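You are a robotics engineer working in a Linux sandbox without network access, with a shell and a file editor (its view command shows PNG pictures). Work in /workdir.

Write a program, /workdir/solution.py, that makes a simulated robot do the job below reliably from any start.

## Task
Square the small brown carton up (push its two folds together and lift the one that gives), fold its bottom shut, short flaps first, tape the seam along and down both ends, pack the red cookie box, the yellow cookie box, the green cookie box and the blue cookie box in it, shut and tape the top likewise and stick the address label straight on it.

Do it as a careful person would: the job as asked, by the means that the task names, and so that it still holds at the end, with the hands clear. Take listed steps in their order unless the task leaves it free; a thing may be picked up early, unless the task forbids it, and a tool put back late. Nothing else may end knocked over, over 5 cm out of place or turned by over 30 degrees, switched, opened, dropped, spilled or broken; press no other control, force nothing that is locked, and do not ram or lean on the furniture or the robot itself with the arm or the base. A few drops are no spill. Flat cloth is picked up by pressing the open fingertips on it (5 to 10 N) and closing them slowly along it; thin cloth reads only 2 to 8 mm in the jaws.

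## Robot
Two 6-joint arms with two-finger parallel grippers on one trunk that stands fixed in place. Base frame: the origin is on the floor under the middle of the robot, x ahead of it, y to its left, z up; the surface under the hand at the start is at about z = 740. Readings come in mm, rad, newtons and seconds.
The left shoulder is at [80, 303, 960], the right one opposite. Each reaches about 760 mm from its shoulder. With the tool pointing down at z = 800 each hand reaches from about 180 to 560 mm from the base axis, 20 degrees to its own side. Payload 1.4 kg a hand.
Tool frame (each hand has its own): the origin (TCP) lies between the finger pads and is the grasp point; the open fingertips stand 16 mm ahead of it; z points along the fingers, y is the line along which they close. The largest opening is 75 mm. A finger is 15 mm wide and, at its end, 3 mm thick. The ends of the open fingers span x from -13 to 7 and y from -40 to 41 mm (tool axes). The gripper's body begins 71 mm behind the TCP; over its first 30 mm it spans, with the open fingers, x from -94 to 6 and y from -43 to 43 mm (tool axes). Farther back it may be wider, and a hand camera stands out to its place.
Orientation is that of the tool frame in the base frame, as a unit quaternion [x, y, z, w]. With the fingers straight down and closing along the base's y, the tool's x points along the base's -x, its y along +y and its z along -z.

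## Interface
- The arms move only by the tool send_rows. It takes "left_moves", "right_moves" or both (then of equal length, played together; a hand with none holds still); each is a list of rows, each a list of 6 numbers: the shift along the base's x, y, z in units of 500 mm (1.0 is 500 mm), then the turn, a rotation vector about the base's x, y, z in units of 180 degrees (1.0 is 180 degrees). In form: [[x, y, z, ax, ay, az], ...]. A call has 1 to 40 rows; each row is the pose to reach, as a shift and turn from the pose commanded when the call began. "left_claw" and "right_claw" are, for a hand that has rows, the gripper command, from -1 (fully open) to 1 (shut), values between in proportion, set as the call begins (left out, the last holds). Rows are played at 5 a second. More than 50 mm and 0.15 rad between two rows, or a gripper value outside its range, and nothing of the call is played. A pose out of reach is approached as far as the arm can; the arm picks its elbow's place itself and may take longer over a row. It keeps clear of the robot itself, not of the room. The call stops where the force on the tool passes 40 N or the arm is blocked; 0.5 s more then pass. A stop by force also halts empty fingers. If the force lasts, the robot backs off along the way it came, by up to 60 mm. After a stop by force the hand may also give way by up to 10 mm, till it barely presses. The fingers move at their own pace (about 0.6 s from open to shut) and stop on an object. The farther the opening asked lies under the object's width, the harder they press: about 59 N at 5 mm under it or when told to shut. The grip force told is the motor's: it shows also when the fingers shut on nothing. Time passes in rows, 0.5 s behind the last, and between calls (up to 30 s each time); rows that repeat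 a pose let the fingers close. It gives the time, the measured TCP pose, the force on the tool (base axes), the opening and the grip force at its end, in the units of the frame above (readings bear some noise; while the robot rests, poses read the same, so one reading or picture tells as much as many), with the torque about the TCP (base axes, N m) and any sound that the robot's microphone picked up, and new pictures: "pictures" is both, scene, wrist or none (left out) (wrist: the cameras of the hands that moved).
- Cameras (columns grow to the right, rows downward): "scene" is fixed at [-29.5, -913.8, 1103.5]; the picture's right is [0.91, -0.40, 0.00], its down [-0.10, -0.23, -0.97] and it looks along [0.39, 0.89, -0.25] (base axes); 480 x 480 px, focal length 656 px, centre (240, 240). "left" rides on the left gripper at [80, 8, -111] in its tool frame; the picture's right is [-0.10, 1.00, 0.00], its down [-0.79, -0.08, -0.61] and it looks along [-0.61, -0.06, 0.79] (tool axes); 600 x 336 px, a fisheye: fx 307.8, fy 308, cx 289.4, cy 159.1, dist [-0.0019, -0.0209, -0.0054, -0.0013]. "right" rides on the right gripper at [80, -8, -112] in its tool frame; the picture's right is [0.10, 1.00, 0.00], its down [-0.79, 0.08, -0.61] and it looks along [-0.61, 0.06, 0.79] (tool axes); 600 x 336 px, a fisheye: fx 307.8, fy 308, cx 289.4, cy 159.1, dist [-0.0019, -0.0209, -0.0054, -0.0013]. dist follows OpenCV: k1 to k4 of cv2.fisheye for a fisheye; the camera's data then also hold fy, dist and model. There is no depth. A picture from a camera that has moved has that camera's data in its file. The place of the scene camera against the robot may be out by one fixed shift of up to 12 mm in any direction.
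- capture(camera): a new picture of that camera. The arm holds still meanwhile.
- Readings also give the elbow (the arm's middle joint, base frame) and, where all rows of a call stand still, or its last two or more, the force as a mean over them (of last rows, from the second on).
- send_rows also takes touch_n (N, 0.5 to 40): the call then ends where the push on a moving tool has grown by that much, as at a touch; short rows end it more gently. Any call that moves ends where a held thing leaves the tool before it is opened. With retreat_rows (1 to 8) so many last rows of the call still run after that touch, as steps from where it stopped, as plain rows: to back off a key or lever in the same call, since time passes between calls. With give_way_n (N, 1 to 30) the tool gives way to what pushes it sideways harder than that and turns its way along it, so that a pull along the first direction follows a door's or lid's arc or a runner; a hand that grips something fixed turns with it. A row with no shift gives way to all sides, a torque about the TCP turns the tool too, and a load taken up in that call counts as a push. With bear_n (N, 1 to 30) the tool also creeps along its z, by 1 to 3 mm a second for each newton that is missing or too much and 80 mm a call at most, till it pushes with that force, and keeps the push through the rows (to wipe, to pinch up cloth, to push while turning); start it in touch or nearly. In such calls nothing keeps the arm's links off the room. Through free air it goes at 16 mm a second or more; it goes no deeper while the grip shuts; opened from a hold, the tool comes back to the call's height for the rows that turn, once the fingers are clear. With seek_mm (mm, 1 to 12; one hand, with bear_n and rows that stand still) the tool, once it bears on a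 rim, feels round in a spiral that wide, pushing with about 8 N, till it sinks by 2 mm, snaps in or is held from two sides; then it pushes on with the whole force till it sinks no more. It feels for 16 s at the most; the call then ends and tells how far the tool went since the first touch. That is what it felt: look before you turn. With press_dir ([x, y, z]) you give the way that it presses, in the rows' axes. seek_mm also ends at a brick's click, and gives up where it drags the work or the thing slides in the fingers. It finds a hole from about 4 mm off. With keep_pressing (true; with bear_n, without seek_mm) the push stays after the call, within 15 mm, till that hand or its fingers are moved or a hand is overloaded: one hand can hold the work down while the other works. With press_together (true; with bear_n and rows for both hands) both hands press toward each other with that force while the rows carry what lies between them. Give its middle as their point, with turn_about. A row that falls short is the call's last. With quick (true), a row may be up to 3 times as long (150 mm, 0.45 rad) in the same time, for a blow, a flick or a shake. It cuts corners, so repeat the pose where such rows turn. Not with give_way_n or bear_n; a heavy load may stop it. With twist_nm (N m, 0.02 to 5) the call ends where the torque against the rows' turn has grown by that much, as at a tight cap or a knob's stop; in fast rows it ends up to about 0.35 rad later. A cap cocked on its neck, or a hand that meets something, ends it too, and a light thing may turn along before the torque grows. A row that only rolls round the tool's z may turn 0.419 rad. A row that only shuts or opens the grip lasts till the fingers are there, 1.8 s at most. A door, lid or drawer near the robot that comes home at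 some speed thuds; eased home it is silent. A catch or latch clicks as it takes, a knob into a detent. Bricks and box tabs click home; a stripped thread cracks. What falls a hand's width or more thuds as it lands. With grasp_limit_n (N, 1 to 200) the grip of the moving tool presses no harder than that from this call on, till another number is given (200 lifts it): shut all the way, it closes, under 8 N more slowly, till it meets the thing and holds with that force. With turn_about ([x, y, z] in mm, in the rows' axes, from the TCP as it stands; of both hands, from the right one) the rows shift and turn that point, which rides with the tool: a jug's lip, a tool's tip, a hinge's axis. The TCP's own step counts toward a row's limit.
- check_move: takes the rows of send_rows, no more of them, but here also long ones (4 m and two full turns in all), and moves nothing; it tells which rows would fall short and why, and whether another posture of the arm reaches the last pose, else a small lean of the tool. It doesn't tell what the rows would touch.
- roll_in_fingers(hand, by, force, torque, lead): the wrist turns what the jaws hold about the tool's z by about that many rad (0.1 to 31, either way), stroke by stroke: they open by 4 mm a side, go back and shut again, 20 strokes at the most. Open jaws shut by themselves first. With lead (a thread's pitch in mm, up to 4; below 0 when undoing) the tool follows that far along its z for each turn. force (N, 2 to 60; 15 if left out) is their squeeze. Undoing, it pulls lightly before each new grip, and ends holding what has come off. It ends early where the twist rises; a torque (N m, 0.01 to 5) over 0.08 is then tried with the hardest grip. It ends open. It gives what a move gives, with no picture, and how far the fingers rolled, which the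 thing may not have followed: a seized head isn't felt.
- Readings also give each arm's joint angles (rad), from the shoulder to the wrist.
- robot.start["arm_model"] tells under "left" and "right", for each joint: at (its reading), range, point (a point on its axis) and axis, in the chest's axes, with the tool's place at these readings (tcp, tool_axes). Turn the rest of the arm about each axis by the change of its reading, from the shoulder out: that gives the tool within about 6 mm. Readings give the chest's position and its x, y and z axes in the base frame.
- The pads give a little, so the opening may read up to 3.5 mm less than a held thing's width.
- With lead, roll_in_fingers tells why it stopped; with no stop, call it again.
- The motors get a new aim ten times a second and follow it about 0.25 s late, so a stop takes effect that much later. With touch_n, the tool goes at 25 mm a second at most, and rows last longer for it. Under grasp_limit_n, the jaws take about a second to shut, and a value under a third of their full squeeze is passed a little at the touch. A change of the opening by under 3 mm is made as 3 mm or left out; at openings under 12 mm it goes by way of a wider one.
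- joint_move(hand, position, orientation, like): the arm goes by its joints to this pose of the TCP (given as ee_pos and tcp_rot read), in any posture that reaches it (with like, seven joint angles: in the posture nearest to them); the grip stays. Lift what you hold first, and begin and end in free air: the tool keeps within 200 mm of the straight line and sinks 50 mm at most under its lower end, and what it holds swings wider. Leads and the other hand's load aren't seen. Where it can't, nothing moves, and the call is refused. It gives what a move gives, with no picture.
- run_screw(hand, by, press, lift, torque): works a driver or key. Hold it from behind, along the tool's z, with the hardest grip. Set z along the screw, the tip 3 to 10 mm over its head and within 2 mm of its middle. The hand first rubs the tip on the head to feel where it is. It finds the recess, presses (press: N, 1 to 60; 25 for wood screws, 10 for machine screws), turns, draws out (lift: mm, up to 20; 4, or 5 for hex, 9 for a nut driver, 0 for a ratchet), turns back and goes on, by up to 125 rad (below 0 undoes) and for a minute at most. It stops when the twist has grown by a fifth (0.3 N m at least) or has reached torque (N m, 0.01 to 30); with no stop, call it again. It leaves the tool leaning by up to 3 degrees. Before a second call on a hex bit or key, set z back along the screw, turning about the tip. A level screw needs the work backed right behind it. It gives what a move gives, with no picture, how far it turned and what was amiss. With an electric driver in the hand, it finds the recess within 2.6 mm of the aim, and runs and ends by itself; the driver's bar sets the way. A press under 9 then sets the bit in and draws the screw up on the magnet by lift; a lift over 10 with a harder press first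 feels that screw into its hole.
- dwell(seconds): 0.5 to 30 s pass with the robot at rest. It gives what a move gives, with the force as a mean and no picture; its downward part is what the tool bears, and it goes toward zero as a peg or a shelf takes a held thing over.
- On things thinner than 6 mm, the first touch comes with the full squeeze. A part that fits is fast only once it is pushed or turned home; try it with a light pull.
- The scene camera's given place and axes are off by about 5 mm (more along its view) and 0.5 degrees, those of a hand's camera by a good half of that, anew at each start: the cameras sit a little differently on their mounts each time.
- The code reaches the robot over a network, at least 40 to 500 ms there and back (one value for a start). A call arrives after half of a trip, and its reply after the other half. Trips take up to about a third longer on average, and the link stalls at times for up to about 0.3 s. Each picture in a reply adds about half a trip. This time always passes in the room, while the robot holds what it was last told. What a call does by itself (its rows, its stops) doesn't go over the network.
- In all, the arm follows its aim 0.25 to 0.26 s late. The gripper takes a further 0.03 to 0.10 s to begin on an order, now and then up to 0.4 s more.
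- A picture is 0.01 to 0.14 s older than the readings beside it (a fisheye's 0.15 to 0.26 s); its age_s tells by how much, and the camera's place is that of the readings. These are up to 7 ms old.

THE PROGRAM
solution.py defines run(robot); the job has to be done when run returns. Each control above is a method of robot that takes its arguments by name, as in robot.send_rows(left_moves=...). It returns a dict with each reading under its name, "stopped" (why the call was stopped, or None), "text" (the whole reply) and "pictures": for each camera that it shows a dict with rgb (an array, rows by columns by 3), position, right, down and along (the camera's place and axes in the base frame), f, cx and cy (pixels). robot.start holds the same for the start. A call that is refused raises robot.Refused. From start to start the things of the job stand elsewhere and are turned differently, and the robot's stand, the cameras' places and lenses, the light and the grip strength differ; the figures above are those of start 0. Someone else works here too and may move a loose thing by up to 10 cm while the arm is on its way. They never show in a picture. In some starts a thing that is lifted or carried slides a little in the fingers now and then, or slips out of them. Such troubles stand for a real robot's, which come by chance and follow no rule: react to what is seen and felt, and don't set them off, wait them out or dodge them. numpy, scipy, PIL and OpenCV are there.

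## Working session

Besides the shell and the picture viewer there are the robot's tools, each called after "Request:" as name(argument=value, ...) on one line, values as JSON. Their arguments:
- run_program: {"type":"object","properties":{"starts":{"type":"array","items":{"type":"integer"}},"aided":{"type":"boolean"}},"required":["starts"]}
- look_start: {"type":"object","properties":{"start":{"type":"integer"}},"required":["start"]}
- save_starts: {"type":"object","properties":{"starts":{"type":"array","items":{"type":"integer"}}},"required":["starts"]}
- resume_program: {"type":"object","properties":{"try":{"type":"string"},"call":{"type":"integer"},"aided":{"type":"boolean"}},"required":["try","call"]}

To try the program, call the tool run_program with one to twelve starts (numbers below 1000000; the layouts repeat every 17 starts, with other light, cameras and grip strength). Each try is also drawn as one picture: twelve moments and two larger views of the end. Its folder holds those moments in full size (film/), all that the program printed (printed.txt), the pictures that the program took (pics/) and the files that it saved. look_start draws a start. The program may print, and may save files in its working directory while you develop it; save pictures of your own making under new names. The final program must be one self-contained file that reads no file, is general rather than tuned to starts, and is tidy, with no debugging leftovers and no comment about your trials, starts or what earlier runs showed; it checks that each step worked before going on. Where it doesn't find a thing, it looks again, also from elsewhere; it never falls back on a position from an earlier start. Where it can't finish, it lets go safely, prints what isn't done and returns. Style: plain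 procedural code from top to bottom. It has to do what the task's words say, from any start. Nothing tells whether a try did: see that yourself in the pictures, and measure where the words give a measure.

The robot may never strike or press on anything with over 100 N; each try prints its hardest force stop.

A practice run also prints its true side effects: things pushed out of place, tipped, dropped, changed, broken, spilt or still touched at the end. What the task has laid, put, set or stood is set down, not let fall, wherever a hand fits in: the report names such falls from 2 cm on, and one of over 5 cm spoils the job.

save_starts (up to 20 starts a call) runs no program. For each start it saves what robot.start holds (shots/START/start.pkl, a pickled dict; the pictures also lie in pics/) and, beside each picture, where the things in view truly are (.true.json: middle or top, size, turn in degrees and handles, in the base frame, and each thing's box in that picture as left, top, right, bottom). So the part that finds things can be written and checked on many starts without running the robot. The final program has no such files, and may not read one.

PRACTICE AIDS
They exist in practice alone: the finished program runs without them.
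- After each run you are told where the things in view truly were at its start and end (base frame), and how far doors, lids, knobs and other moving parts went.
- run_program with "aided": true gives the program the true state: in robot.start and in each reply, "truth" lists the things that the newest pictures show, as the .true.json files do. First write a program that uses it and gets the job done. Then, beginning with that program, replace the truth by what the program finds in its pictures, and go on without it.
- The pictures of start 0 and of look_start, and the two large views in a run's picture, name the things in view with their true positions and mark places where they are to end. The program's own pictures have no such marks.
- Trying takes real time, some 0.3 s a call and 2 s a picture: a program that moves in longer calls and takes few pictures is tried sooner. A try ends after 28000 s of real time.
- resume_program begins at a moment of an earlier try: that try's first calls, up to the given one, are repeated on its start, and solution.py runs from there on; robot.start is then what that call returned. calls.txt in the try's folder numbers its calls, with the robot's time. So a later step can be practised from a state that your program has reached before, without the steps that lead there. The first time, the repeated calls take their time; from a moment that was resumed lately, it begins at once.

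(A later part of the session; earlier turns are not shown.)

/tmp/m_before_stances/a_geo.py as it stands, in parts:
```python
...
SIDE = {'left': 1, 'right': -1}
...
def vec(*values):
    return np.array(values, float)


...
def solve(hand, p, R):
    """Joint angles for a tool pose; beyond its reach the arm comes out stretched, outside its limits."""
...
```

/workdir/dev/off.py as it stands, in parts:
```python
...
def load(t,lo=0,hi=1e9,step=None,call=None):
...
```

```bash
cd /workdir && cat m/i_tape.py m/e_pose.py
```

```text
# ---------------------------------------------------------------- taping

def on_gun(place, grip):
    """Pose of the hand that has this grip on the lying gun."""
    return spot(place, *grip[0][:2], 29), rz(place[2]) @ grip[1]


def taping_grip():
    return vec(-40, -18, 0), ori(180, 12 if CARTON['rim'] > 150 else 4)


def grip_fits(place, grip, spare):
    pose = on_gun(place, grip)
    return fits('right', (pose, above(pose, 55)), 60, ('gun',), spare, spare)


def lying_gun(place):
    return carried((spot(place, up=29), rz(place[2])), GUN_BALLS)


def gun_room(place, zone=()):
    """Distance of the lying gun from all other things, from the boxes of a zone and from the table's edge."""
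    balls = lying_gun(place)
    found = [(box_distance(balls[:, :3], box) - balls[:, 3]).min() for box in around('gun') + list(zone)]
    return min(found + [on_table(vec(*spot(place, u, n)[:2], 0)) + 20 for u, n in ((-20, 0), (120, -40))])


def gun_places(near, zone=()):
    """Free places at which the right hand can grip the gun for taping, those near a place first."""
    places = np.random.default_rng(0).uniform((200, -620, -180), (600, -100, 180), (5000, 3))
    off = np.abs(wrap(places[:, 2] - yaw_of((places[:, :2] - shoulder('right')[:2]).T)))
    places = places[(off > 60) & (off < 135)]
    for place in places[np.argsort(length(places[:, :2] - near[:2]) + np.abs(wrap(places[:, 2] - near[2])))]:
        if gun_room(place, zone) > 18 and grip_fits(place, taping_grip(), 9):
            yield place


def gun_drag(start, goal):
    """Poses in which the right hand drags the gun by its handle from start to goal; None if it cannot."""
    step = vec(*(goal - start)[:2], wrap(goal[2] - start[2]))
    room = min(12, gun_room(start) - 2, gun_room(goal) - 2)
    ways = ([start + step * s + bow * 4 * s * (1 - s) for s in np.linspace(0, 1, 10)]
            for bow in (0, 30 * Y, -30 * Y, 60 * Y, 60 * (Y - X), 60 * (Y + X)))
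    way = next((way for way in ways if all(gun_room(place) > room for place in way[1:-1])), [])
    grips = [(vec(pitch * .8 - 82, -18, 0), ori(0, pitch)) for pitch in (10, 0, 20, -10, 30, -20, 40)]
    grips += [(vec(-70, -18, 0), ori(180, pitch)) for pitch in (10, 20, 30)]
    for seat in grips if way else ():
        poses = [on_gun(place, seat) for place in way]
        if fits('right', poses + [above(poses[0], 55), above(poses[-1], 55)], 60, ('gun',), 6):
            return poses
    return None


def grasp_gun(seat):
    """Shut the right hand on the gun's handle; False if the gun has moved or was missed."""
    before = PLACE['gun']
    travel('right', above(on_gun(before, seat), 55), jaw=60, hold=1)
    if not confirm('gun', [look('right')], before) or length((PLACE['gun'] - before)[:2]) > 20:
        return False
    pose = on_gun(PLACE['gun'], seat)
    go('right', above(pose, 35), pose, step=12, hold=1)
    if 17 < grip('right', 0) < 27:
        return True
    leave_gun()
    return False


def leave_gun():
    grip('right', 60)
    drop_load('right')
    go('right', above(aim('right'), 55))


@contextmanager
def gun_may_slip():
    """Open the hand and look for the gun if it slips out."""
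    try:
        yield
    except Slipped:
        log('gun lost', truth('gun'))  #D
        PLACE['gun'] = vec(*where('right')[0][:2], 0)
        SOLID.pop('gun', None)
        grip('right', 60)
        drop_load('right')
        sight('gun', hands=['right'])


def drag_gun(plans, towards=(380, -300)):
    """Drag the gun by the first of these (poses, goal); where there is none, draw it towards a point by its hub."""
    place, plan = PLACE['gun'], next((plan for plan in plans if plan[0]), None)
    if plan is None:
        return draw('gun', draw_plans('gun', spot(place, 14, -3, 56), ['right'], gun_room,
                                      lambda place: -3 * length(place[:2] - towards)), 8, 4)
    poses, goal = plan
    with gun_may_slip():
        if grasp_gun(((poses[0][0] - spot(place, up=29)) @ rz(place[2]), rz(-place[2]) @ poses[0][1])):
            go('right', *[pushing('right', above(pose, 2), (pose[0], 2 * Z)) for pose in poses], step=15, turn=5, hold=2)
            put('gun', goal)
            leave_gun()
            log('dragged gun', goal, truth('gun'))  #D


def watch_gun():
    """See by its red hub how far the gun has slid and tipped in the fingers, and note that in the grip."""
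    def misses(x):
        G = R @ turn.T @ ry(x[2])
        start, ways = (eye(view)[0] - p) @ G + at - (35 + x[0], 8 + x[1], 26), rays(view, edge[edge[:, 1] > 2]) @ G
        return np.r_[3 * (length(start - ways * start[2] / ways[:, 2:]) - 36.5), x / 10]

    drop_load('right')
    view, (p, R), (at, turn) = look('right'), where('right'), taping_grip()
    blobs = cv2.findContours((colour_share(view, 'red') > .5).astype(np.uint8), cv2.RETR_EXTERNAL, cv2.CHAIN_APPROX_NONE)[0]
    if max(map(cv2.contourArea, blobs), default=0) < 4000:
        raise Slipped('the tape gun slipped from the hand')
    edge = cv2.convexHull(max(blobs, key=cv2.contourArea))[:, 0]
    seat = least_squares(misses, np.zeros(3), loss='cauchy')
    GUN['seats'] += [seat.x] * int(np.median(np.abs(seat.fun)) < 1)
    slid = GUN['seats'][-1] - GUN['seats'][0] if GUN['seats'] else np.zeros(3)
    log('seat', seat.x, np.median(np.abs(seat.fun)), slid)  #D
    far = length(slid * (1, 0, 2))
    hold_gun((at - X * slid[0], ry(-slid[2]) @ turn) if far > 3 else (at, turn))
    return far


def raise_gun():
    """Lift the gripped gun upright to the right end wall; if it has slid far by then, lay it down again."""
    GUN.update(taken=PLACE['gun'], seats=[], lead=np.zeros(3), skew=0)
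    watch_gun()
    del SOLID['gun']
    go('right', gun_pose(spot(PLACE['gun'], *ROLLER[:2], 85), rz(PLACE['gun'][2])), step=12, hold=1)
    gunstate('lifted')  #D
    travel('right', taping_goals([(-160, -54, 78, 0, 0)])[0]['right'])
    if watch_gun() > 7:
        put_gun_down(GUN['taken'])


def take_gun():
    """Take the gun up with the taping grip, first turning it on the table so that the wrist can."""
    for _ in range(10):
        place = sight('gun', hands=['right'])
        if not grip_fits(place, taping_grip(), 3):
            drag_gun((gun_drag(place, goal), goal) for goal in gun_places(place))
        elif grasp_gun(taping_grip()):
            with gun_may_slip():
                raise_gun()
        if ARM['right']['holds']:
            return
    raise RuntimeError('the tape gun could not be taken')


def put_gun_down(place):
    hold_gun(GUN['grip'])
    roller = spot(place, *ROLLER[:2], 29)
    with gun_may_slip():
        travel('right', gun_pose(roller + 56 * Z, rz(place[2])), hold=1)
        go('right', gun_pose(roller + 4 * Z, rz(place[2])), on_gun(place, GUN['grip']), step=8, hold=2)
        put('gun', place)
        leave_gun()
    log('gun down', place, truth('gun'))  #D


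def park_gun():
    """Lay the gun down clear of where the carton is turned over, ready to be taken again."""
    drop_load('right')
    poses = [squeezing(TURNING_PLACE, *point)['right'] for point in ((105, 105, 140), (70, -75, 105), (88, -75, 124))]
    hand = np.concatenate([body('right', joints('right', pose), 0)[2] for pose in poses])
    goal = max(gun_places(GUN['taken'], [block((410, 0, 0), (0, 0, 0), (230, 270, 200))]), default=GUN['taken'],
               key=lambda place: min(ball_gap(hand, lying_gun(place)), 15) + min(gun_room(place), 40) / 4)
    put_gun_down(goal)
    if length((PLACE['gun'] - goal)[:2]) > 30:
        take_gun()
        put_gun_down(goal)


def drags_home(place, within):
    """Drags to where the gun was found, or to places within this distance of it, the nearest first."""
    steps = [0 * X] + [far * heading(yaw) for far in (15, 28, 55, 90) if far < within for yaw in (0, 180, -90, 90)]
    goals = [GUN['home'] + step + yaw * Z for step in steps for yaw in (0, -9, 9)]
    return ((gun_drag(place, goal), goal) for goal in goals if gun_room(goal) > 0)


def lay_gun_down():
    drop_load('right')
    put_gun_down(next((place for place in gun_places(GUN['home']) if any(poses for poses, _ in drags_home(place, 20))), GUN['taken']))


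def return_gun():
    """Drag the gun back to where it was found."""
    for _ in range(6):
        place = sight('gun')
        off = length((place - GUN['home'])[:2])
        if abs(wrap(place[2] - GUN['home'][2])) > 18:
            drag_gun(drags_home(place, 100))
        elif off > 36:
            drag_gun(drags_home(place, off - 15), GUN['home'][:2])
        else:
            return make_way('right')
    raise RuntimeError('the tape gun could not be put back')


def taping_goals(path, holder=None):
    """Goals for points (along, height, lift, push, press) of the roller's way to the left, measured from the seam's middle.

    holder is the pose and the force with which the left hand keeps the carton still.
    """
    place = PLACE['carton']
    way = -heading(place[2])
    goals = []
    for along, height, lift, push, press in path:
        roller = spot(place, *vec(-along, 0, CARTON['rim'] + 3 + height) + GUN['lead'])
        goals.append({'right': gun_pose(roller, gun_axes(place[2] + 180 + GUN['skew'], lift), push * way - press * Z)})
        if holder:
            goals[-1]['left'] = leaning('left', *holder, -.7 * push * way)
    return goals


def roll(*path, holder=None, step=5, hold=1):
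    """Roll along a path and lead the gun by what it lags where it is free; gives how far along and how high it is."""
    move(*taping_goals(path, holder), step=step, hold=hold)
    watch_gun()
    along, height, _, push, press = path[-1]
    place, (p, R) = PLACE['carton'], where('right')
    felt = (p + R @ ((ROLLER - GUN['grip'][0]) @ GUN['grip'][1]) - spot(place, up=CARTON['rim'] + 3)) @ rz(place[2])
    GUN['lead'] = np.clip(GUN['lead'] + .55 * (vec(-along, 0, height) - felt) * (push == 0, 1, press == 0), -15, 15)
    gunstate(path[-1])  #D
    return -felt[0], felt[2]


def unrolled():
    """Whether tape has been heard to unroll, and not to tear."""
    sounds = heard()
    return 'rip' in sounds and 'snap' not in sounds


def start_tape(lid):
    """Stick the tape's end to the right end wall and roll it up and on to the seam; False if it did not take or tore."""
    depth = -60 if CARTON['rim'] > 150 else -54
    for along in (-145, -130, -119):
        roll((along, depth, 78, 0, 0))
    heard()
    for push in (1.5, 3, 4.5, 5.5, 6.5):
        roll((-114.5, depth, 78, push, 0), holder=lid, hold=int(push) + 1)
        if push > 4 and 'rip' in heard():
            break
    roll((-114.5, depth + 8, 76, min(push, 5), 0), holder=lid, step=3)
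    heard()
    for height, lift in ((-33, 70), (-15, 63)):
        roll((-114.5, height, lift, min(push, 5), 0), holder=lid, step=4)
    if not unrolled():
        return False
    if not any(roll((-114.5, 0, 60, 1.5, 0), (-111, height, 58, 1, 0), (-90, height, 56, 0, 0), holder=lid)[0] > -101
               for height in (9, 14, 19)):
        raise RuntimeError('the tape gun did not get over the edge')
    move(*taping_goals([(-90, 11.5, 56, 0, press) for press in (2, 4, 6, 7.5)]), hold=2)
    if roll((-52, 11.5, 56, 0, 7.5))[1] < -9:
        raise RuntimeError('the roller does not rest on the seam')
    return unrolled()


def sent_balls(hand, pose):
    """Balls of an arm where the robot's own guard takes it to be at this pose."""
    return np.concatenate(body(hand, joints(hand, pose) + pose[2] - ARM[hand]['offset'])) - np.r_[ARM[hand]['base'], 0]


def crossing_plans(path):
    """Skews of the gun and holds on the seam behind it, those that leave most room between the crossed arms first."""
    holds = np.random.default_rng(0).uniform((10, -45, -25, 20, -15), (70, 10, 5, 38, 0), (200, 5))
    holds = [tip(spot(PLACE['carton'], along, across, CARTON['rim'] + 4), ori(*angles)) for along, across, *angles in holds]
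    holders = [(pose, 9) for pose in holds if min(slack('left', pose), slack('left', above(pose, 30))) > 3]
    plans = []
    for GUN['skew'] in range(-6, 11, 2):
        poses = [goal['right'] for goal in taping_goals(path)]
        if min(slack('right', (pose[0] + 7 * Y, pose[1])) for pose in poses) < 2:
            continue
        right = np.array([sent_balls('right', pose) for pose in poses])
        right[:, 5:10, 3] += 20
        for holder in holders:
            gap = ball_gap(sent_balls('left', leaning('left', *holder)), right).min()
            plans.append((min(gap, 20 + gap / 5) - 1.5 * abs(GUN['skew']), GUN['skew'], holder))
    GUN['skew'] = 0
    log('plans', [(round(p[0]), p[1]) for p in sorted(plans, key=lambda plan: -plan[0])[:30:6]])  #D
    return [plan[1:] for plan in sorted(plans, key=lambda plan: -plan[0])[:30:3]]


def end_tape():
    """Roll over the left edge and down that wall, with the left hand on the tape behind the gun, and cut.

    Gives False if the tape tore on the way.
    """
    def roll_on(*path, hold):
        for GUN['lead'] in (GUN['lead'], checked_lead):
            with suppress(FellShort):
                return roll(*path, holder=holder, hold=hold)

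    down = [(114.5, -16, 30, -4, 0), (114.5, -35, 29, -4, 0)]
    cuts = [(114.5, -54, lift, -4, 0) for lift in (28, 40, 46, 51, 56)]
    away = [(114.5, -54, 46, 0, 0), (130, -54, 42, 0, 0)]
    roll((99, 11.5, 42, 0, 1.5), (110, 8, 43, 0, .5), (118, -3, 42, 0, 0), (118, -16, 39, 0, 0))
    for GUN['skew'], holder in crossing_plans(down + cuts + away):
        roll((118, -16, 30, 0, 0))
        if route('left', joints('left', aim('left')), joints('left', above(holder[0], 30)), opening('left'), 12):
            travel('left', above(holder[0], 30))
            goals, checked_lead = taping_goals(down + cuts + away, holder), GUN['lead']
            if allowed(*goals, {**goals[-1], 'left': above(holder[0], 40)}):
                break
    else:
        raise RuntimeError('the left hand cannot steady the carton behind the gun')
    go('left', leaning('left', *holder), step=10, pace=12, hold=1)
    for point in down:
        roll_on(point, hold=2)
    whole = unrolled()
    for point in cuts:
        if 'snap' not in NOW['sounds']:
            roll_on(point, hold=3)
    roll_on(*away, hold=1)
    go('left', holder[0], above(holder[0], 40))
    make_way('left', 12)
    if 'snap' not in heard():
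        raise RuntimeError('the tape was not cut')
    GUN['skew'] = 0
    roll((135, 45, 55, 0, 0), (-130, 55, 60, 0, 0), step=25, hold=0)
    return whole


def tape_shows():
    """The tape is much more colourful than the card beside it."""
    place, view = sight_carton('left'), NOW['view']
    lines = [pixels(view, np.array([spot(place, u, s * n, CARTON['rim'] + 3) for u in range(-85, 86, 10) for s in (1, -1)]))
             for n in (10, 50)]
    seam, card = (np.average(sample(view['saturation'], at), weights=sample(view['open'], at) + 1e-9) for at in lines)
    log('tape', seam, card)  #D
    make_way('left')
    return seam > 1.25 * card


def roll_tape(lid):
    """Roll one strip up the right end wall, along the seam and down the left one; False if it is not whole."""
    if not start_tape((lid, 14)):
        roll((-135, 55, 62, 0, 0), step=20)
        return False
    go('left', lid, *[(lid[0] - heading(PLACE['carton'][2]) * back + Z * up, lid[1]) for back, up in ((20, 30), (180, 60))])
    make_way('left', 12)
    for along, lift in ((-10, 50), (40, 45), (88, 40)):
        roll((along, 11.5, lift, 0, 7.5), step=8)
    return end_tape() & tape_shows()


def tape_seam():
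    """Tape the flaps that the left hand keeps down, if need be anew."""
    for _ in range(4):
        lid = lid_pose(PLACE['carton'], -66, 14, 0, 56, 39)
        if length(aim('left')[0] - lid[0]) > 40:
            travel('left', above(lid[:2], 35), jaw=56)
            go('left', lid, step=10, hold=1)
        if not ARM['right']['holds']:
            take_gun()
        with gun_may_slip():
            if roll_tape(aim('left')):
                return
    raise RuntimeError('the tape does not lie along the seam')


# ---------------------------------------------------------------- the carton's shape, and poses of the hands

RIGHT, FAR, LEFT, NEAR = 0, 90, 180, 270
ROLLER = vec(142, -52, 0)
GUN_BALLS = np.array([(x, -18, 0, 15) for x in range(-140, -20, 22)] + [(142, -52, z, 11.5) for z in (-18, 0, 18)]
                     + [(*heading(yaw)[:2] * 34 + (35, 8), z, 22) for yaw in range(0, 360, 45) for z in (-12, 12)]
                     + [(110, -28, z, 18) for z in (-12, 12)])


def flap_point(hinge, out, fold, radius, off):
    """A point at a radius from a flap's hinge and off its inner face."""
    return hinge + rz(out) @ ry(-fold) @ vec(off, 0, radius)


def hinge_of(place, side, along=0):
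    """A point on the upper hinge of the wall that faces side degrees off the carton's long axis."""
    long_wall = side % 180 != 0
    return spot((place[0], place[1], place[2] + side), 75 if long_wall else 100, along, CARTON['rim'] - 3 * (not long_wall))


def standing_carton(place, folds=(0, 0, 0, 0), shear=0):
    """Floor, walls and upper flaps, with the flaps' folds in the order of the sides 0, 90, 180 and 270."""
    boxes = [block(place, (0, 0, 3), (200, 150, 6))] * (CARTON['rim'] < 150)
    for k, fold in enumerate(folds):
        long_wall = k % 2
        out = place[2] + 90 * k + shear * (not long_wall)
        hinge = spot(place, up=CARTON['rim'] - 3 * (not long_wall)) + heading(place[2] + 90 * k + shear * long_wall) * (100, 75)[long_wall]
        half = (75, 100)[long_wall]
        height = hinge[2] - TABLE
        boxes.append((hinge + heading(out) * 1.5 - Z * height / 2, rz(out), vec(1.5, half + 1, height / 2)))
        boxes.append((flap_point(hinge, out, fold, 37.5, 1.5), rz(out) @ ry(-fold), vec(1.5, half + 1, 37.5)))
    return boxes


def pinch(hand, hinge, out, fold, slant, radius):
    """Pose that pinches a flap at a radius from its hinge, the fingers slanted along the flap from the hand's side."""
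    R = rz(out) @ ry(-fold) @ rx(-SIDE[hand] * slant)
    return flap_point(hinge, out, fold, radius, 1.5), R @ axes(-Z, Y * SIDE[hand])


def gun_axes(way, lift):
    """Axes of the upright gun that rolls toward the yaw way, its handle leading at the angle lift."""
    return rz(way) @ ry(-lift) @ np.c_[-X, Z, Y]


def gun_pose(roller, R, push=np.zeros(3)):
    """Pose of the right hand that bears the gun with its roller here, pushing with this force."""
    origin = roller - R @ ROLLER
    pose = origin + R @ GUN['grip'][0], R @ GUN['grip'][1]
    return pushing('right', pose, (origin + R @ vec(14, -3, 0), 5 * Z), (roller, push))


def hold_gun(grip):
    GUN['grip'] = grip
    ARM['right']['load'] = np.c_[(GUN_BALLS[:, :3] - grip[0]) @ grip[1], GUN_BALLS[:, 3]]
```

```bash
cd /workdir && grep -h -i "out of reach" runs/1[0-4]*/log.txt | grep -v "is out of reach" | cut -c1-420 | head -12; cat dev/dev.py; cat tools/fin
```

```text
#198 !  right hand out of reach, approached as far as the arm can: row 1 (row 1: the arm would meet the other arm; short by 5.0 mm and 0.017 rad)
#198 FAIL a move was stopped (out of reach) ['tape_seam', 'roll', 'move']
#305 !  left hand out of reach, approached as far as the arm can: row 9 (row 9: the arm would meet the other arm; short by 7.0 mm and 0.052 rad)
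#305 FAIL a move was stopped (out of reach) ['fold_shut', 'drag_carton', 'go', 'move']
#434 !  right hand out of reach, approached as far as the arm can: row 11 (row 11: the arm would meet the other arm; short by 3.0 mm and 0.035 rad)
#434 FAIL a move was stopped (out of reach) ['stick_label', 'press_label', 'travel', 'go', 'move']
#82 !  right hand out of reach, approached as far as the arm can: row 17 (row 17: the arm would meet the other arm; short by 25.0 mm and 0.052 rad)
#82 FAIL a move was stopped (out of reach) ['lay_flat_straight', 'make_room', 'rearrange', 'take_cookie', 'travel', 'go', 'move']
#427 !  right hand out of reach, approached as far as the arm can: row 1 (row 1: the arm can't take that pose from this posture; short by 0.0 mm and 0.087 rad)
#501 !  right hand out of reach, approached as far as the arm can: row 1 (row 1: the arm can't take that pose from this posture; short by 0.0 mm and 0.052 rad)
#256 !  right hand out of reach, approached as far as the arm can: row 2 (row 2: the arm would meet the other arm; short by 4.0 mm and 0.017 rad)
#256 FAIL a move was stopped (out of reach) ['tape_seam', 'roll_tape', 'end_tape', 'roll', 'move']
import pickle, base64, zlib, time, traceback
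np.set_printoptions(precision=1, suppress=True, linewidth=190)
DEV = dict(n=0, T={}, now={}, off=False, fits=[], opt=OPTIONS, resume=RESUME_DATA, saved={}, low={}, views=[], nfit=0)
def fmt(a): return ('%.1f' % a if abs(a) >= 2 else '%.2f' % a) if isinstance(a, (float, np.floating)) else ' '.join(str(a).split()).replace('[ ', '[')
def log(*a):
    s = '#%d ' % DEV['n'] + ' '.join(map(fmt, a))
    if DEV['off']: print(s)
    else: open('log.txt', 'a').write(s + '\n')
def why(h, q, w=None):
    names = list(SOLID) + ['arm']; g = {k: round(float(clearance(h, q, w, [x for x in names if x != k]))) for k in names}
    return {k: v for k, v in sorted(g.items(), key=lambda x: x[1])[:2]}
def watch(h, pose):
    s = slack(h, pose)
    if s < min(3, DEV['low'].get(h, (9,))[0]): DEV['low'][h] = (s, np.degrees(joints(h, pose)).round())
def show_fit(views, boxes, found):
    ims = []
    for v, (m, e, n, _) in list(zip(views, found))[-(99 if DEV['off'] else 4):]:
        im = v['rgb'].copy(); im[v['open'] < .5] //= 2
        for p in e: cv2.circle(im, np.round(p).astype(int).tolist(), 2, (255, 0, 255), -1)
        for p in pixels(v, mark_points(boxes, m)[0]): cv2.circle(im, np.round(p).astype(int).tolist(), 1, (0, 255, 0), -1)
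        ims.append(im)
    DEV['fits'] = ims
    if not DEV['off'] and ims:
        DEV['nfit'] += 1; cv2.imwrite('fit%03d_%02d.jpg' % (DEV['n'], DEV['nfit'] % 100), np.hstack(ims)[..., ::-1])
def _note(r):
    if r.get('truth') is not None:
        DEV['now'] = {t['name'].replace('small brown carton', 'c').replace(' cookie box', '').replace('red tape ', '').replace('address ', '').strip(): {k: v for k, v in t.items() if k != 'box'} for t in r['truth']}; DEV['T'].update(DEV['now'])
_ask = ask
def keep(): DEV['saved'][-DEV['n'] - 1] = zlib.compress(pickle.dumps(dict(STORES(), n=DEV['n'], T=DEV['T'], step=DEV.get('step'))))
def ask(control, **a):
    if not DEV['off']: keep()
    r = _ask(control, **a); DEV['n'] += 1; _note(r)
    odd = [k + ': ' + str(r[k]) for k in r if not k.startswith(('left_', 'right_', 'chest', 'left joints', 'right joints', 'stop')) and k not in ('t', 'text', 'pictures', 'truth', 'taken')]
    if control == 'check_move': log('?', r['text'][:110])
    elif odd or r['stopped']: log('!', r['stopped'] or '', *odd)
    for h, v in DEV['low'].items(): log('low slack', h, *v)
    DEV['low'] = {}
    return r
_develop = develop
def develop(hand, picture):
    if not DEV['off']: DEV['views'].append((DEV['n'], hand, dict(picture, rgb=cv2.imencode('.png', picture['rgb'])[1]), {k: v for k, v in NOW.items() if k not in ('pictures', 'truth', 'text', 'arm_model', 'view')}, dict(DEV['T'])))
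    return _develop(hand, picture)
def truth(name):
    t = DEV['T'].get(name)
    return t and '%s%s y%s t%s' % ('' if name in DEV['now'] else '(old)', vec(*t['centre']), t.get('yaw'), t.get('tilt'))
STORES = lambda: {k: v for k, v in globals().items() if k in ('ARM', 'PLACE', 'SOLID', 'CARTON', 'GUN', 'ROOM')}
def run(robot):
    begin(robot); _note(robot.start); first = 0
    if DEV['resume']:
        st = pickle.loads(zlib.decompress(base64.b64decode(DEV['resume'])))
        for k, v in STORES().items(): v.clear(); v.update(st.get(k, {}))
        if 'carton' in PLACE: set_carton()
        DEV['n'] = st['n']; DEV['T'] = {**st['T'], **DEV['T']}; first = DEV['opt'].get('first', st['step'])
    try:
        for k in range(first, len(STEPS) + 1):
            DEV['step'] = k; DEV['saved'][k] = pickle.dumps(dict(STORES(), n=DEV['n'], T=DEV['T'], step=k))
            if k == len(STEPS) or k == DEV['opt'].get('stop'): print('OK to', k, '#', DEV['n']); break
            log('==', k, STEPS[k][0], 't %.0f cpu %.0f' % (NOW['t'], time.process_time())); STEPS[k][1](*STEPS[k][2:])
        if 'probe' in globals(): probe()
    except Exception as e:
        log(repr(e) + str([(f.name, f.line[:40]) for f in traceback.extract_tb(e.__traceback__)][:0:-1]) if not isinstance(e, RuntimeError) else 'FAIL %s %s' % (e, [f.name for f in traceback.extract_tb(e.__traceback__)][1:])); print('FAIL', k, '#', DEV['n'], str(e)[:100])
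    keep(); pickle.dump((DEV['saved'], DEV['views'], STORES()), open('state.pkl', 'wb'))
def tplace(name):
    T = DEV['T']
    if name == 'flat':
        if 'c' not in T: return None
        p = vec(*T['c']['centre'][:2], T['c']['yaw']); return vec(*spot(p, 75)[:2], p[2])
    if name == 'carton': return tcarton() and vec(*tcarton()[0][:2], tcarton()[1])
    t = T.get({'leaflet': 'carton leaflet'}.get(name, name))
    return t and vec(*t['centre'][:2], t['yaw'] + 90 * (name in ('label', 'leaflet')))
def miss(name, place):
    t = tplace(name)
    if t is None: return ''
    d = place[:3] - t; d[2] = wrap(d[2], 180 if name in COOKIES + ('carton',) else 360); return 'miss ' + fmt(d)
def tcarton():
    T = DEV['T']
    if 'c left wall' not in T or 'c right wall' not in T: return None
    a, b = vec(*T['c left wall']['centre']), vec(*T['c right wall']['centre']); return (a + b) / 2, yaw_of(b - a)
def state(tag='', hands=HANDS):
    T = DEV['now']; o = []
    for h in hands:
        d = where(h)[0] + 16 * where(h)[1][:, 2] - aim(h)[0] - 16 * aim(h)[1][:, 2]
        o.append('%s d%s F%s w%.0f' % (h[0], fmt(d.round().astype(int)), fmt(np.round(NOW[h + '_ft_force']).astype(int)), opening(h)))
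    if 'c left wall' in T and 'c right wall' in T: o.append('mid %s y%.0f' % (fmt(tcarton()[0].round().astype(int)), tcarton()[1]))
    if 'c' in T: o.append('t%s' % T['c']['tilt'])
    w = [T[k]['now'] if k != 'c back wall' else 180 - T[k]['now'] for k in ('c left wall', 'c right wall', 'c back wall') if k in T]
    if w: o.append('th%.0f' % w[0])
    o += [k.split()[1][0].upper() + k.split()[2][0] + '%.0f' % T[k]['now'] for k in sorted(T) if 'flap' in k and abs(T[k]['now']) > 2.5 and (abs(T[k]['now'] - 90) > 2.5 or CARTON.get('rim') == 175 or 'top' in k)]
    if not DEV.get('dry'): log(tag, *o)
def gunstate(tag=''):
    if DEV.get('dry') or 'c inside' not in DEV['T']: return
    p, R = where('right'); G = R @ GUN['grip'][1].T; o = p - G @ GUN['grip'][0]; t = DEV['T']['gun']; c = DEV['T']['c inside']
    m = tcarton(); T = DEV['now']
    F = rz(m[1] + 180 * (abs(wrap(m[1] + 90)) < 90)); top = vec(*m[0][:2], TABLE + CARTON['rim'] + 3); r = (o + G @ ROLLER - top) @ F
    d = vec(*t['handles'][0]) - t['centre']; e = np.degrees(np.arctan2(d[2], length(d[:2]))) + 10.95
    e0 = np.degrees(np.arctan2(-G[2, 0], -G[:, 0] @ F[:, 0]))
    tr = (t['centre'] + G @ rz(e - e0) @ ROLLER - top + 2 * Z) @ F if 0 else (t['centre'] + rotation(-F[:, 1] * np.radians(e - e0)) @ G @ ROLLER - top + 2 * Z) @ F
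    log(tag, 'rol', r.round().astype(int), 'true', tr.round().astype(int), 'e%.0f t%s' % (e, t['tilt']), 'c', m[0][:2].round().astype(int), round(m[1]),
        *[k.split()[1][0].upper() + k.split()[2][0] + '%.0f' % T[k]['now'] for k in sorted(T) if 'flap' in k and abs(T[k]['now']) > 2.5 and abs(T[k]['now'] - 90) > 2.5])
#!/usr/bin/env python3
# fin TRY...: the large end view of the scene from film.png
import sys,cv2,numpy as np
ims=[cv2.imread(f'/workdir/runs/{t}/film.png')[650:1000,140:520] for t in sys.argv[1:]]
c=min(len(ims),3); ims+=[ims[0]*0]*(-len(ims)%c)
im=np.vstack([np.hstack(ims[i:i+c]) for i in range(0,len(ims),c)])
cv2.imwrite('/workdir/view/a.png',cv2.resize((255*(im/255.)**.8).astype(np.uint8),None,fx=1.25,fy=1.25,interpolation=cv2.INTER_CUBIC))
```

```bash
cd /workdir && tools/fin 146_start101 146_start102 146_start105 146_start106; for s in 101 102 105 106; do ls runs/146_start$s/pics | tail -4 | tr '\n' ' '; echo; done; cat runs/146_start101/pics/$(ls runs/146_start101/pics | grep json | tail -1)
```

```text
394_left.json 394_left.png 396_left.json 396_left.png 
294_right.json 294_right.png 296_right.json 296_right.png 
487_right.json 487_right.png 490_right.json 490_right.png 
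560_right.json 560_right.png 562_right.json 562_right.png 
{"position": [429.9, 408.3, 943.2], "right": [-0.477, 0.8753, -0.0792], "down": [0.751, 0.4528, 0.4807], "along": [0.4567, 0.1698, -0.8733], "f": 307.8, "cx": 289.4, "cy": 159.1, "fy": 308.0, "dist": [-0.0019, -0.0209, -0.0054, -0.0013], "model": "fisheye", "age_s": 0.178}
```

View /workdir/view/a.png

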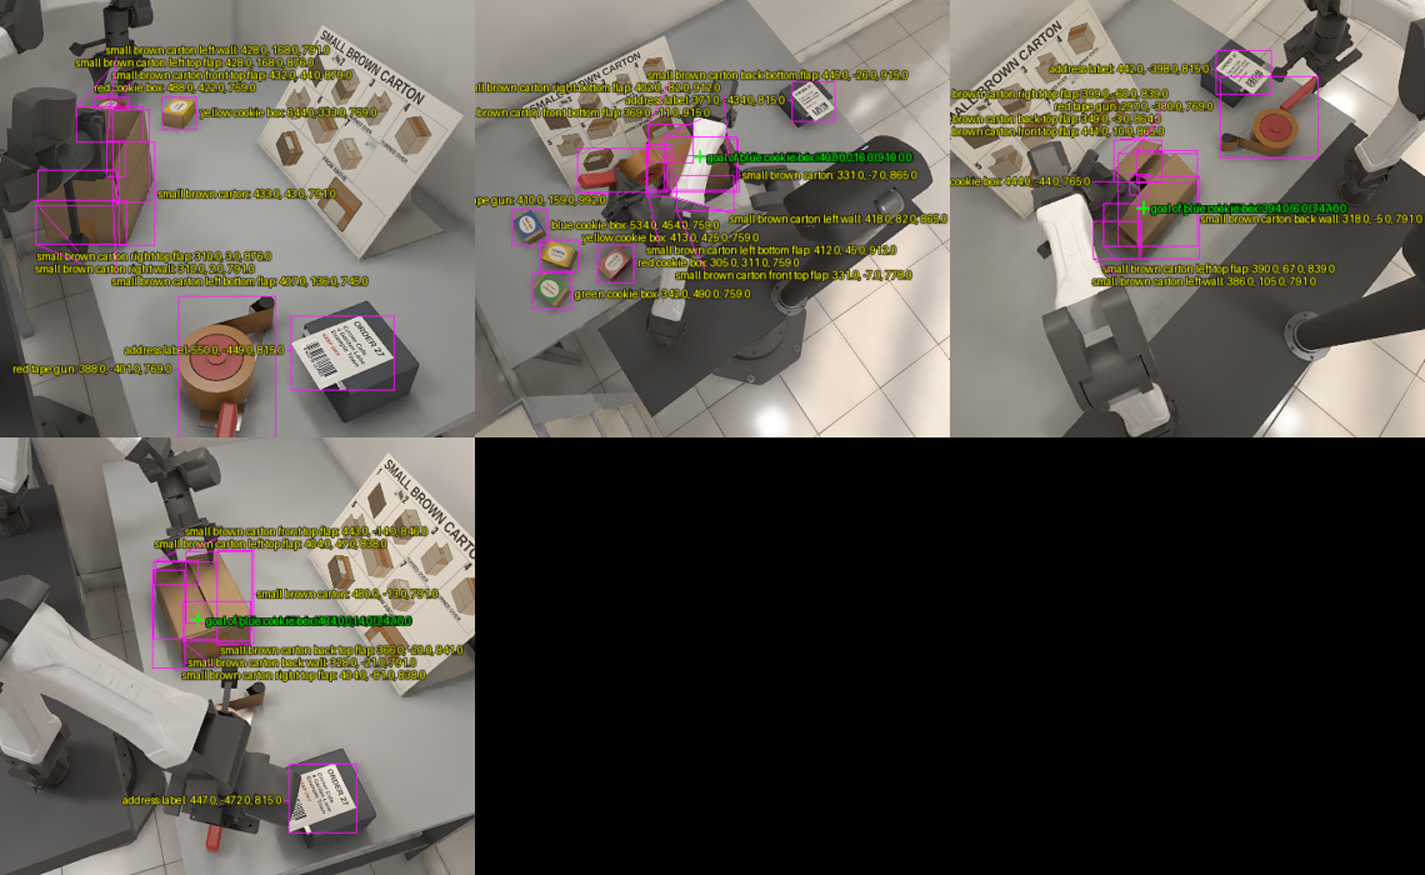

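```bash
cd /workdir && cat dev/off.py; cat > /tmp/a.py <<'E'
exec(open('/workdir/dev/off.py').read())
import json,glob
def pose_of(f):
    j=json.load(open(f)); h='left' if 'left' in f else 'right'; s=SIDE[h]
    C=np.c_[j['right'],j['down'],j['along']]; M=np.c_[[-.1*s,1,0],[-.79,-.08*s,-.61],[-.61,-.06*s,.79]]
    u,_,v=np.linalg.svd(C@M.T); R=u@v; p=vec(*j['position'])-R@vec(80,8*s,-111.5); return h,p,R
for s,n in ((101,12),(102,7),(105,4),(106,4)):
    print(s)
    for f in sorted(glob.glob(f'/workdir/runs/146_start{s}/pics/*.json'))[-n:]:
        h,p,R=pose_of(f); print('  ',f[-14:-5],p.round(),np.degrees(solve(h,p,R)).round())
E
tools/o; sed -n 325,346p runs/146_start101/calls.txt | tr '\n' ';'
```

```text
# offline use: exec(open('/workdir/dev/off.py').read())
import glob,pickle,time,sys,os
for _f in sorted(glob.glob('/workdir/m/*.py')): exec(compile(open(_f).read(),_f,'exec'))
np.set_printoptions(precision=1, suppress=True, linewidth=190)
exec(compile(open('/workdir/dev/dev.py').read().replace('RESUME_DATA','None').replace('OPTIONS','{}'),'dev.py','exec'))
DEV['off']=True
class _R: pass
def setup(s=0):
    r=_R(); r.start=pickle.load(open(f'/workdir/shots/{s}/start.pkl','rb')); begin(r)
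setup()
def mont(ims,c=2,s=1,out='/workdir/view/a.png'):
    ims=[cv2.resize(np.ascontiguousarray(i if i.ndim==3 else np.dstack([np.clip(i*255,0,255)]*3)).astype(np.uint8),None,fx=s,fy=s,interpolation=cv2.INTER_AREA) for i in ims]
    ims+=[ims[0]*0]*(-len(ims)%c)
    cv2.imwrite(out,np.vstack([np.hstack(ims[i:i+c]) for i in range(0,len(ims),c)])[...,::-1])
def dq(h,pose): return np.degrees(joints(h,pose)).round()
def load(t,lo=0,hi=1e9,step=None,call=None):
    saved,raw,st=pickle.load(open(glob.glob(f'/workdir/runs/{t}/state.pkl')[-1],'rb'))
    if step is not None: st=pickle.loads(saved[step])
    if call is not None: st=pickle.loads(zlib.decompress(saved[-1-call]))
    DEV['T']=st.get('T',{})
    for k,v in STORES().items(): v.clear(); v.update(st.get(k,{}))
    if 'carton' in PLACE: set_carton()
    out=[]
    for n,h,p,now,T in raw:
        if lo<=n<=hi:
            NOW.update(now); v=develop(h,dict(p,rgb=cv2.imdecode(p['rgb'],1))); v.update(n=n,T=T); out.append(v); DEV['T']=T
    return out
class Dry:
    "a robot that does exactly what it is told"
    def send_rows(self,**a):
        r={k:v for k,v in NOW.items() if k.startswith(('left_','right_','t'))}; r.update(stopped=None,text='')
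        for h in HANDS:
            if h+'_moves' in a:
                p,R,_=ARM[h]['sent']; row=np.array(a[h+'_moves'][-1]); p=p+row[:3]*500; R=rotation(row[3:]*np.pi)@R
                r[h+'_ee_pos']=p; r[h+'_tcp_rot']=Rotation.from_matrix(R).as_quat()
                if h in DEV['lastpose']: r[h+'_joint angles']=np.insert(joints(h,DEV['lastpose'][h]),2,0)
            if h+'_claw' in a: r[h+'_opening']=max((1-a[h+'_claw'])*37.5,DEV.get('held',2))
        o=[]
        for h,L in DEV['track'].items():
            q=np.array([joints(h,p) for p in L]); w=r[h+'_opening']; names=list(SOLID)+['arm']
            g={k:round(float(clearance(h,q,w,[x for x in names if x!=k]).min())) for k in names}
            if len(DEV['track'])==2: g['arm']=round(min(float(ball_gap(*[np.concatenate(body(k,joints(k,DEV['track'][k][i]),r[k+'_opening'])) for k in HANDS]))-25 for i in range(len(L))))
            m=np.degrees(np.minimum(q-LOW,HIGH-q).min(0)); g={k:v for k,v in g.items() if v<DEV.get('thr',15) and k not in DEV.get('mute',())}
            if m.min()<DEV.get('sthr',12) or g: o.append('%s J%d:%.0f %s'%(h[0],m.argmin()+1,m.min(),' '.join('%s=%d'%x for x in g.items())))
        DEV['track']={}
        if o:
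            f=[f for f in traceback.extract_stack() if '/m/' in f.filename and 'b_arm' not in f.filename]
            print('  ',f and '%s:%d'%(f[-1].name,f[-1].lineno),' | '.join(o))
        return r
def dry(**k):
    global watch
    ROBOT['link']=Dry(); DEV.update(dry=True,track={},lastpose={},**k)
    def watch(h,pose): DEV['track'].setdefault(h,[]).append(pose); DEV['lastpose'][h]=pose
    for h in HANDS: NOW[h+'_joint angles']=np.insert(joints(h,aim(h)),2,0)
def scene(s,leaf=(680,50,0)):
    sys.path.insert(0,'/workdir/tools'); from lay import layout
    setup(); T=layout(s)
    for c in COOKIES: t=T[c+' cookie box']; put(c,(*t['centre'][:2],t['yaw']))
    t=T.get('red tape gun',dict(centre=(400,-270),yaw=8)); put('gun',(*t['centre'][:2],t['yaw'])); GUN['home']=PLACE['gun']
    t=T['address label']; put('label',(*t['centre'][:2],t['yaw']+90)); put('leaflet',leaf)
    t=T.get('small brown carton',dict(centre=(430,80),yaw=-90)); put('flat',(*spot((*t['centre'][:2],t['yaw']),75)[:2],t['yaw']))
    mark_table()
    for h in HANDS: ARM[h].update(aim=home(h)+(0,),sent=home(h)+(0,))
def home(h): return pose_at(h,PARKED)
101
   346_right [ 415.  183. 1021.] [ 70.  55.  75. -60. 154. -62.]
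   348_right [ 415.  221. 1020.] [ 71.  65.  56. -51. 155. -68.]
   353_right [ 396.  -91. 1148.] [ 54. -10. 134. -52. 141. -45.]
   /355_left [ 349.   71. 1025.] [21. 20. 79. 76. 62. 55.]
   /357_left [ 341.   30. 1036.] [ 28.  -3. 110.  34.  66.  66.]
   365_right [ 365.  -96. 1024.] [16. 10. 93. 63. 61. 64.]
   367_right [ 388. -143.  993.] [ -0.  18. 105.  69.  36. 110.]
   382_right [ 380.  -65. 1025.] [19. 15. 87. 62. 61. 68.]
   384_right [ 400. -111. 1035.] [  5.  21.  89.  80.  37. 111.]
   /392_left [ 305.  173. 1024.] [ 7.  4. 97. 79. 64. 41.]
   /394_left [ 258.   84. 1029.] [ 32.  -5. 102.  78.  77. 105.]
   /396_left [489. 430. 821.] [-20.  72.  29.  87.  84.  13.]
102
   280_right [ 451.  223. 1035.] [ 68.  68.  44. -35. 152. -67.]
   282_right [ 440.  241. 1015.] [ 69.  70.  43. -33. 149. -71.]
   287_right [ 442.  236. 1002.] [ 69.  69.  48. -34. 149. -71.]
   290_right [442. 237. 994.] [ 69.  70.  47. -35. 149. -71.]
   292_right [442. 239. 973.] [ 69.  74.  46. -38. 149. -72.]
   294_right [439. 216. 982.] [ 68.  65.  62. -47. 149. -64.]
   296_right [439. 201. 997.] [ 68.  59.  69. -51. 149. -60.]
105
   483_right [ 363. -105.  967.] [  35.  -21.  153.   -9.   81. -113.]
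   485_right [ 242. -333.  930.] [ 24. -16. 138.  57. 121. -29.]
   487_right [ 297. -412.  826.] [-32.  11. 129.  38.  93.  59.]
   490_right [ 301. -411.  771.] [-31.  20. 133.  23.  93.  60.]
106
   556_right [ 412. -123.  986.] [ 44.   7. 156. -79. 130. -18.]
   558_right [ 412. -105. 1001.] [ 48.   7. 152. -76. 134. -25.]
   560_right [ 397.  -81. 1002.] [ 53.   0. 128.  -9. 145.  -4.]
   562_right [ 399.  -42. 1021.] [ 58.  10. 112.   4. 153.  -5.]
325 633.8 s send_rows;326 639.2 s send_rows;327 641.0 s send_rows;328 643.0 s send_rows;329 645.1 s send_rows;330 653.8 s send_rows;331 655.0 s send_rows;332 658.4 s send_rows;333 660.7 s send_rows;334 664.9 s send_rows;335 669.0 s send_rows;336 669.8 s send_rows;337 673.9 s send_rows;338 674.0 s capture;339 677.0 s send_rows;340 677.1 s capture;341 685.6 s send_rows;342 687.2 s send_rows;343 689.1 s send_rows;344 692.1 s send_rows;345 693.1 s send_rows;346 696.8 s send_rows;
```

```bash
cd /workdir && ls runs/146_start102/film; grep -h "blocked" runs/1[0-4]*/log.txt | grep -v FAIL | cut -c1-200 | head; python3 - <<'E'
import cv2,numpy as np,glob
f=sorted(glob.glob('/workdir/runs/146_start102/film/*'))
im=cv2.imread('/workdir/runs/146_start102/film.png'); print(im.shape)
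cv2.imwrite('/workdir/view/a.png',im[400:])
E
```

```text
00_0s.png
01_24s.png
02_42s.png
03_69s.png
04_99s.png
05_138s.png
06_174s.png
07_204s.png
08_256s.png
09_323s.png
10_386s.png
11_467s.png
#31 ! stopped in row 14 (left hand): the arm was blocked (forearm on something outside); the commanded pose is now the measured one the left forearm leant on something, up to 17 N:
(1000, 1280, 3)
```

View /workdir/view/a.png

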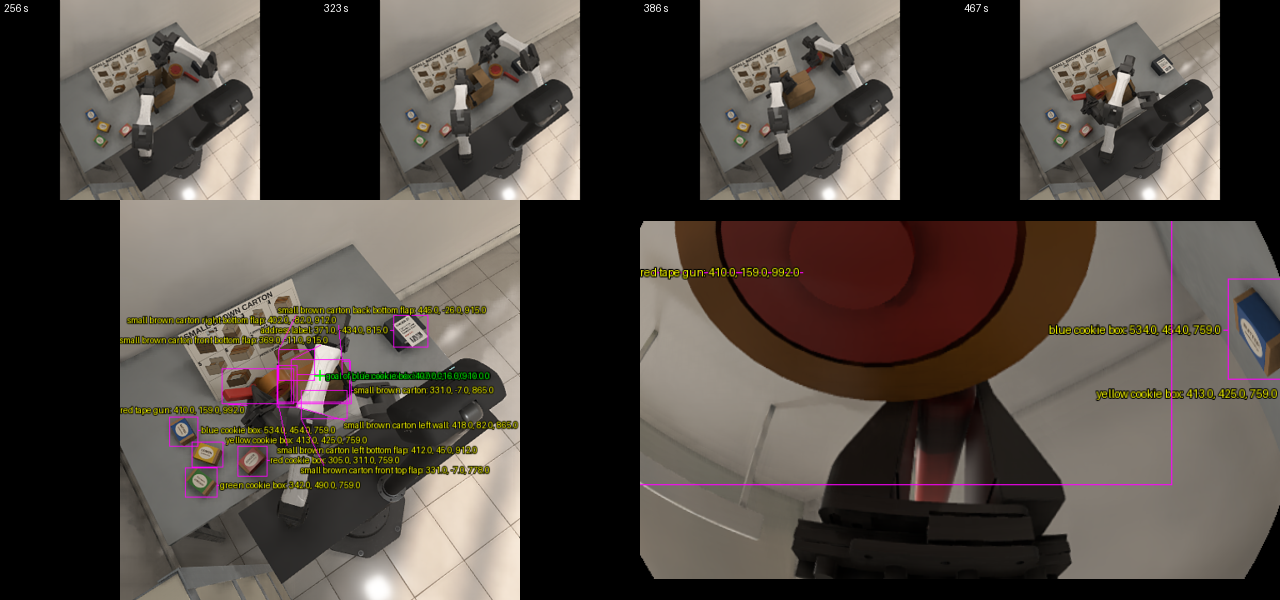

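```bash
cd /workdir && grep -rh -i "approached as far" runs/*/printed.txt runs/0*/log.txt 2>/dev/null | cut -c1-600 | awk '!s[$0]++' | head -12; grep -h "^#[0-9]* ?" runs/1[0-4]*/log.txt | cut -d' ' -f2- | sed 's/[0-9.]\+/N/g' | sort | uniq -c
```

```text
left hand out of reach, approached as far as the arm can: row 4 (row 4: joint 4 at its end (1 is at the shoulder); short by 5.0 mm and 0.0 rad)
dict_keys(['stopped', 'text', 't', 'left_ee_pos', 'left_tcp_rot', 'left_ft_force', 'left_torque', 'left_opening', 'left_grasp_force', 'left_joint angles', 'left_elbow', 'left hand out of reach, approached as far as the arm can', 'right_ee_pos', 'right_tcp_rot', 'right_ft_force', 'right_torque', 'right_opening', 'right_grasp_force', 'right_joint angles', 'right_elbow', "left joints allow a turn about the tool's z of", "right joints allow a turn about the tool's z of", 'chest position', 'chest axes', 'truth', 'pictures'])
     right hand out of reach, approached as far as the arm can: row 3 (row 3: joint 4 at its end (1 is at the shoulder); short by 6.0 mm and 0.017 rad)
     right hand out of reach, approached as far as the arm can: row 6 (row 6: joint 4 at its end (1 is at the shoulder); short by 10.0 mm and 0.017 rad)
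     right hand out of reach, approached as far as the arm can: row 7 (row 7: joint 4 at its end (1 is at the shoulder); short by 10.0 mm and 0.035 rad)
     right hand out of reach, approached as far as the arm can: row 1 (row 1: the arm would meet the robot's body; short by 30.0 mm and 0.105 rad)
     right hand out of reach, approached as far as the arm can: row 1 (row 1: the arm would meet the robot's body; short by 11.0 mm and 0.035 rad)
     right hand out of reach, approached as far as the arm can: row 1 (row 1: the arm would meet the robot's body; short by 11.0 mm and 0.017 rad)
     right hand out of reach, approached as far as the arm can: row 1 (row 1: the arm would meet the robot's body; short by 7.0 mm and 0.035 rad)
     right hand out of reach, approached as far as the arm can: row 1 (row 1: the arm would meet the robot's body; short by 33.0 mm and 0.087 rad)
     right hand out of reach, approached as far as the arm can: row 1 (row 1: the arm would meet the robot's body; short by 34.0 mm and 0.087 rad)
     right hand out of reach, approached as far as the arm can: row 1 (row 1: the arm would meet the robot's body; short by 35.0 mm and 0.087 rad)
    109 ? every row is in reach
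```

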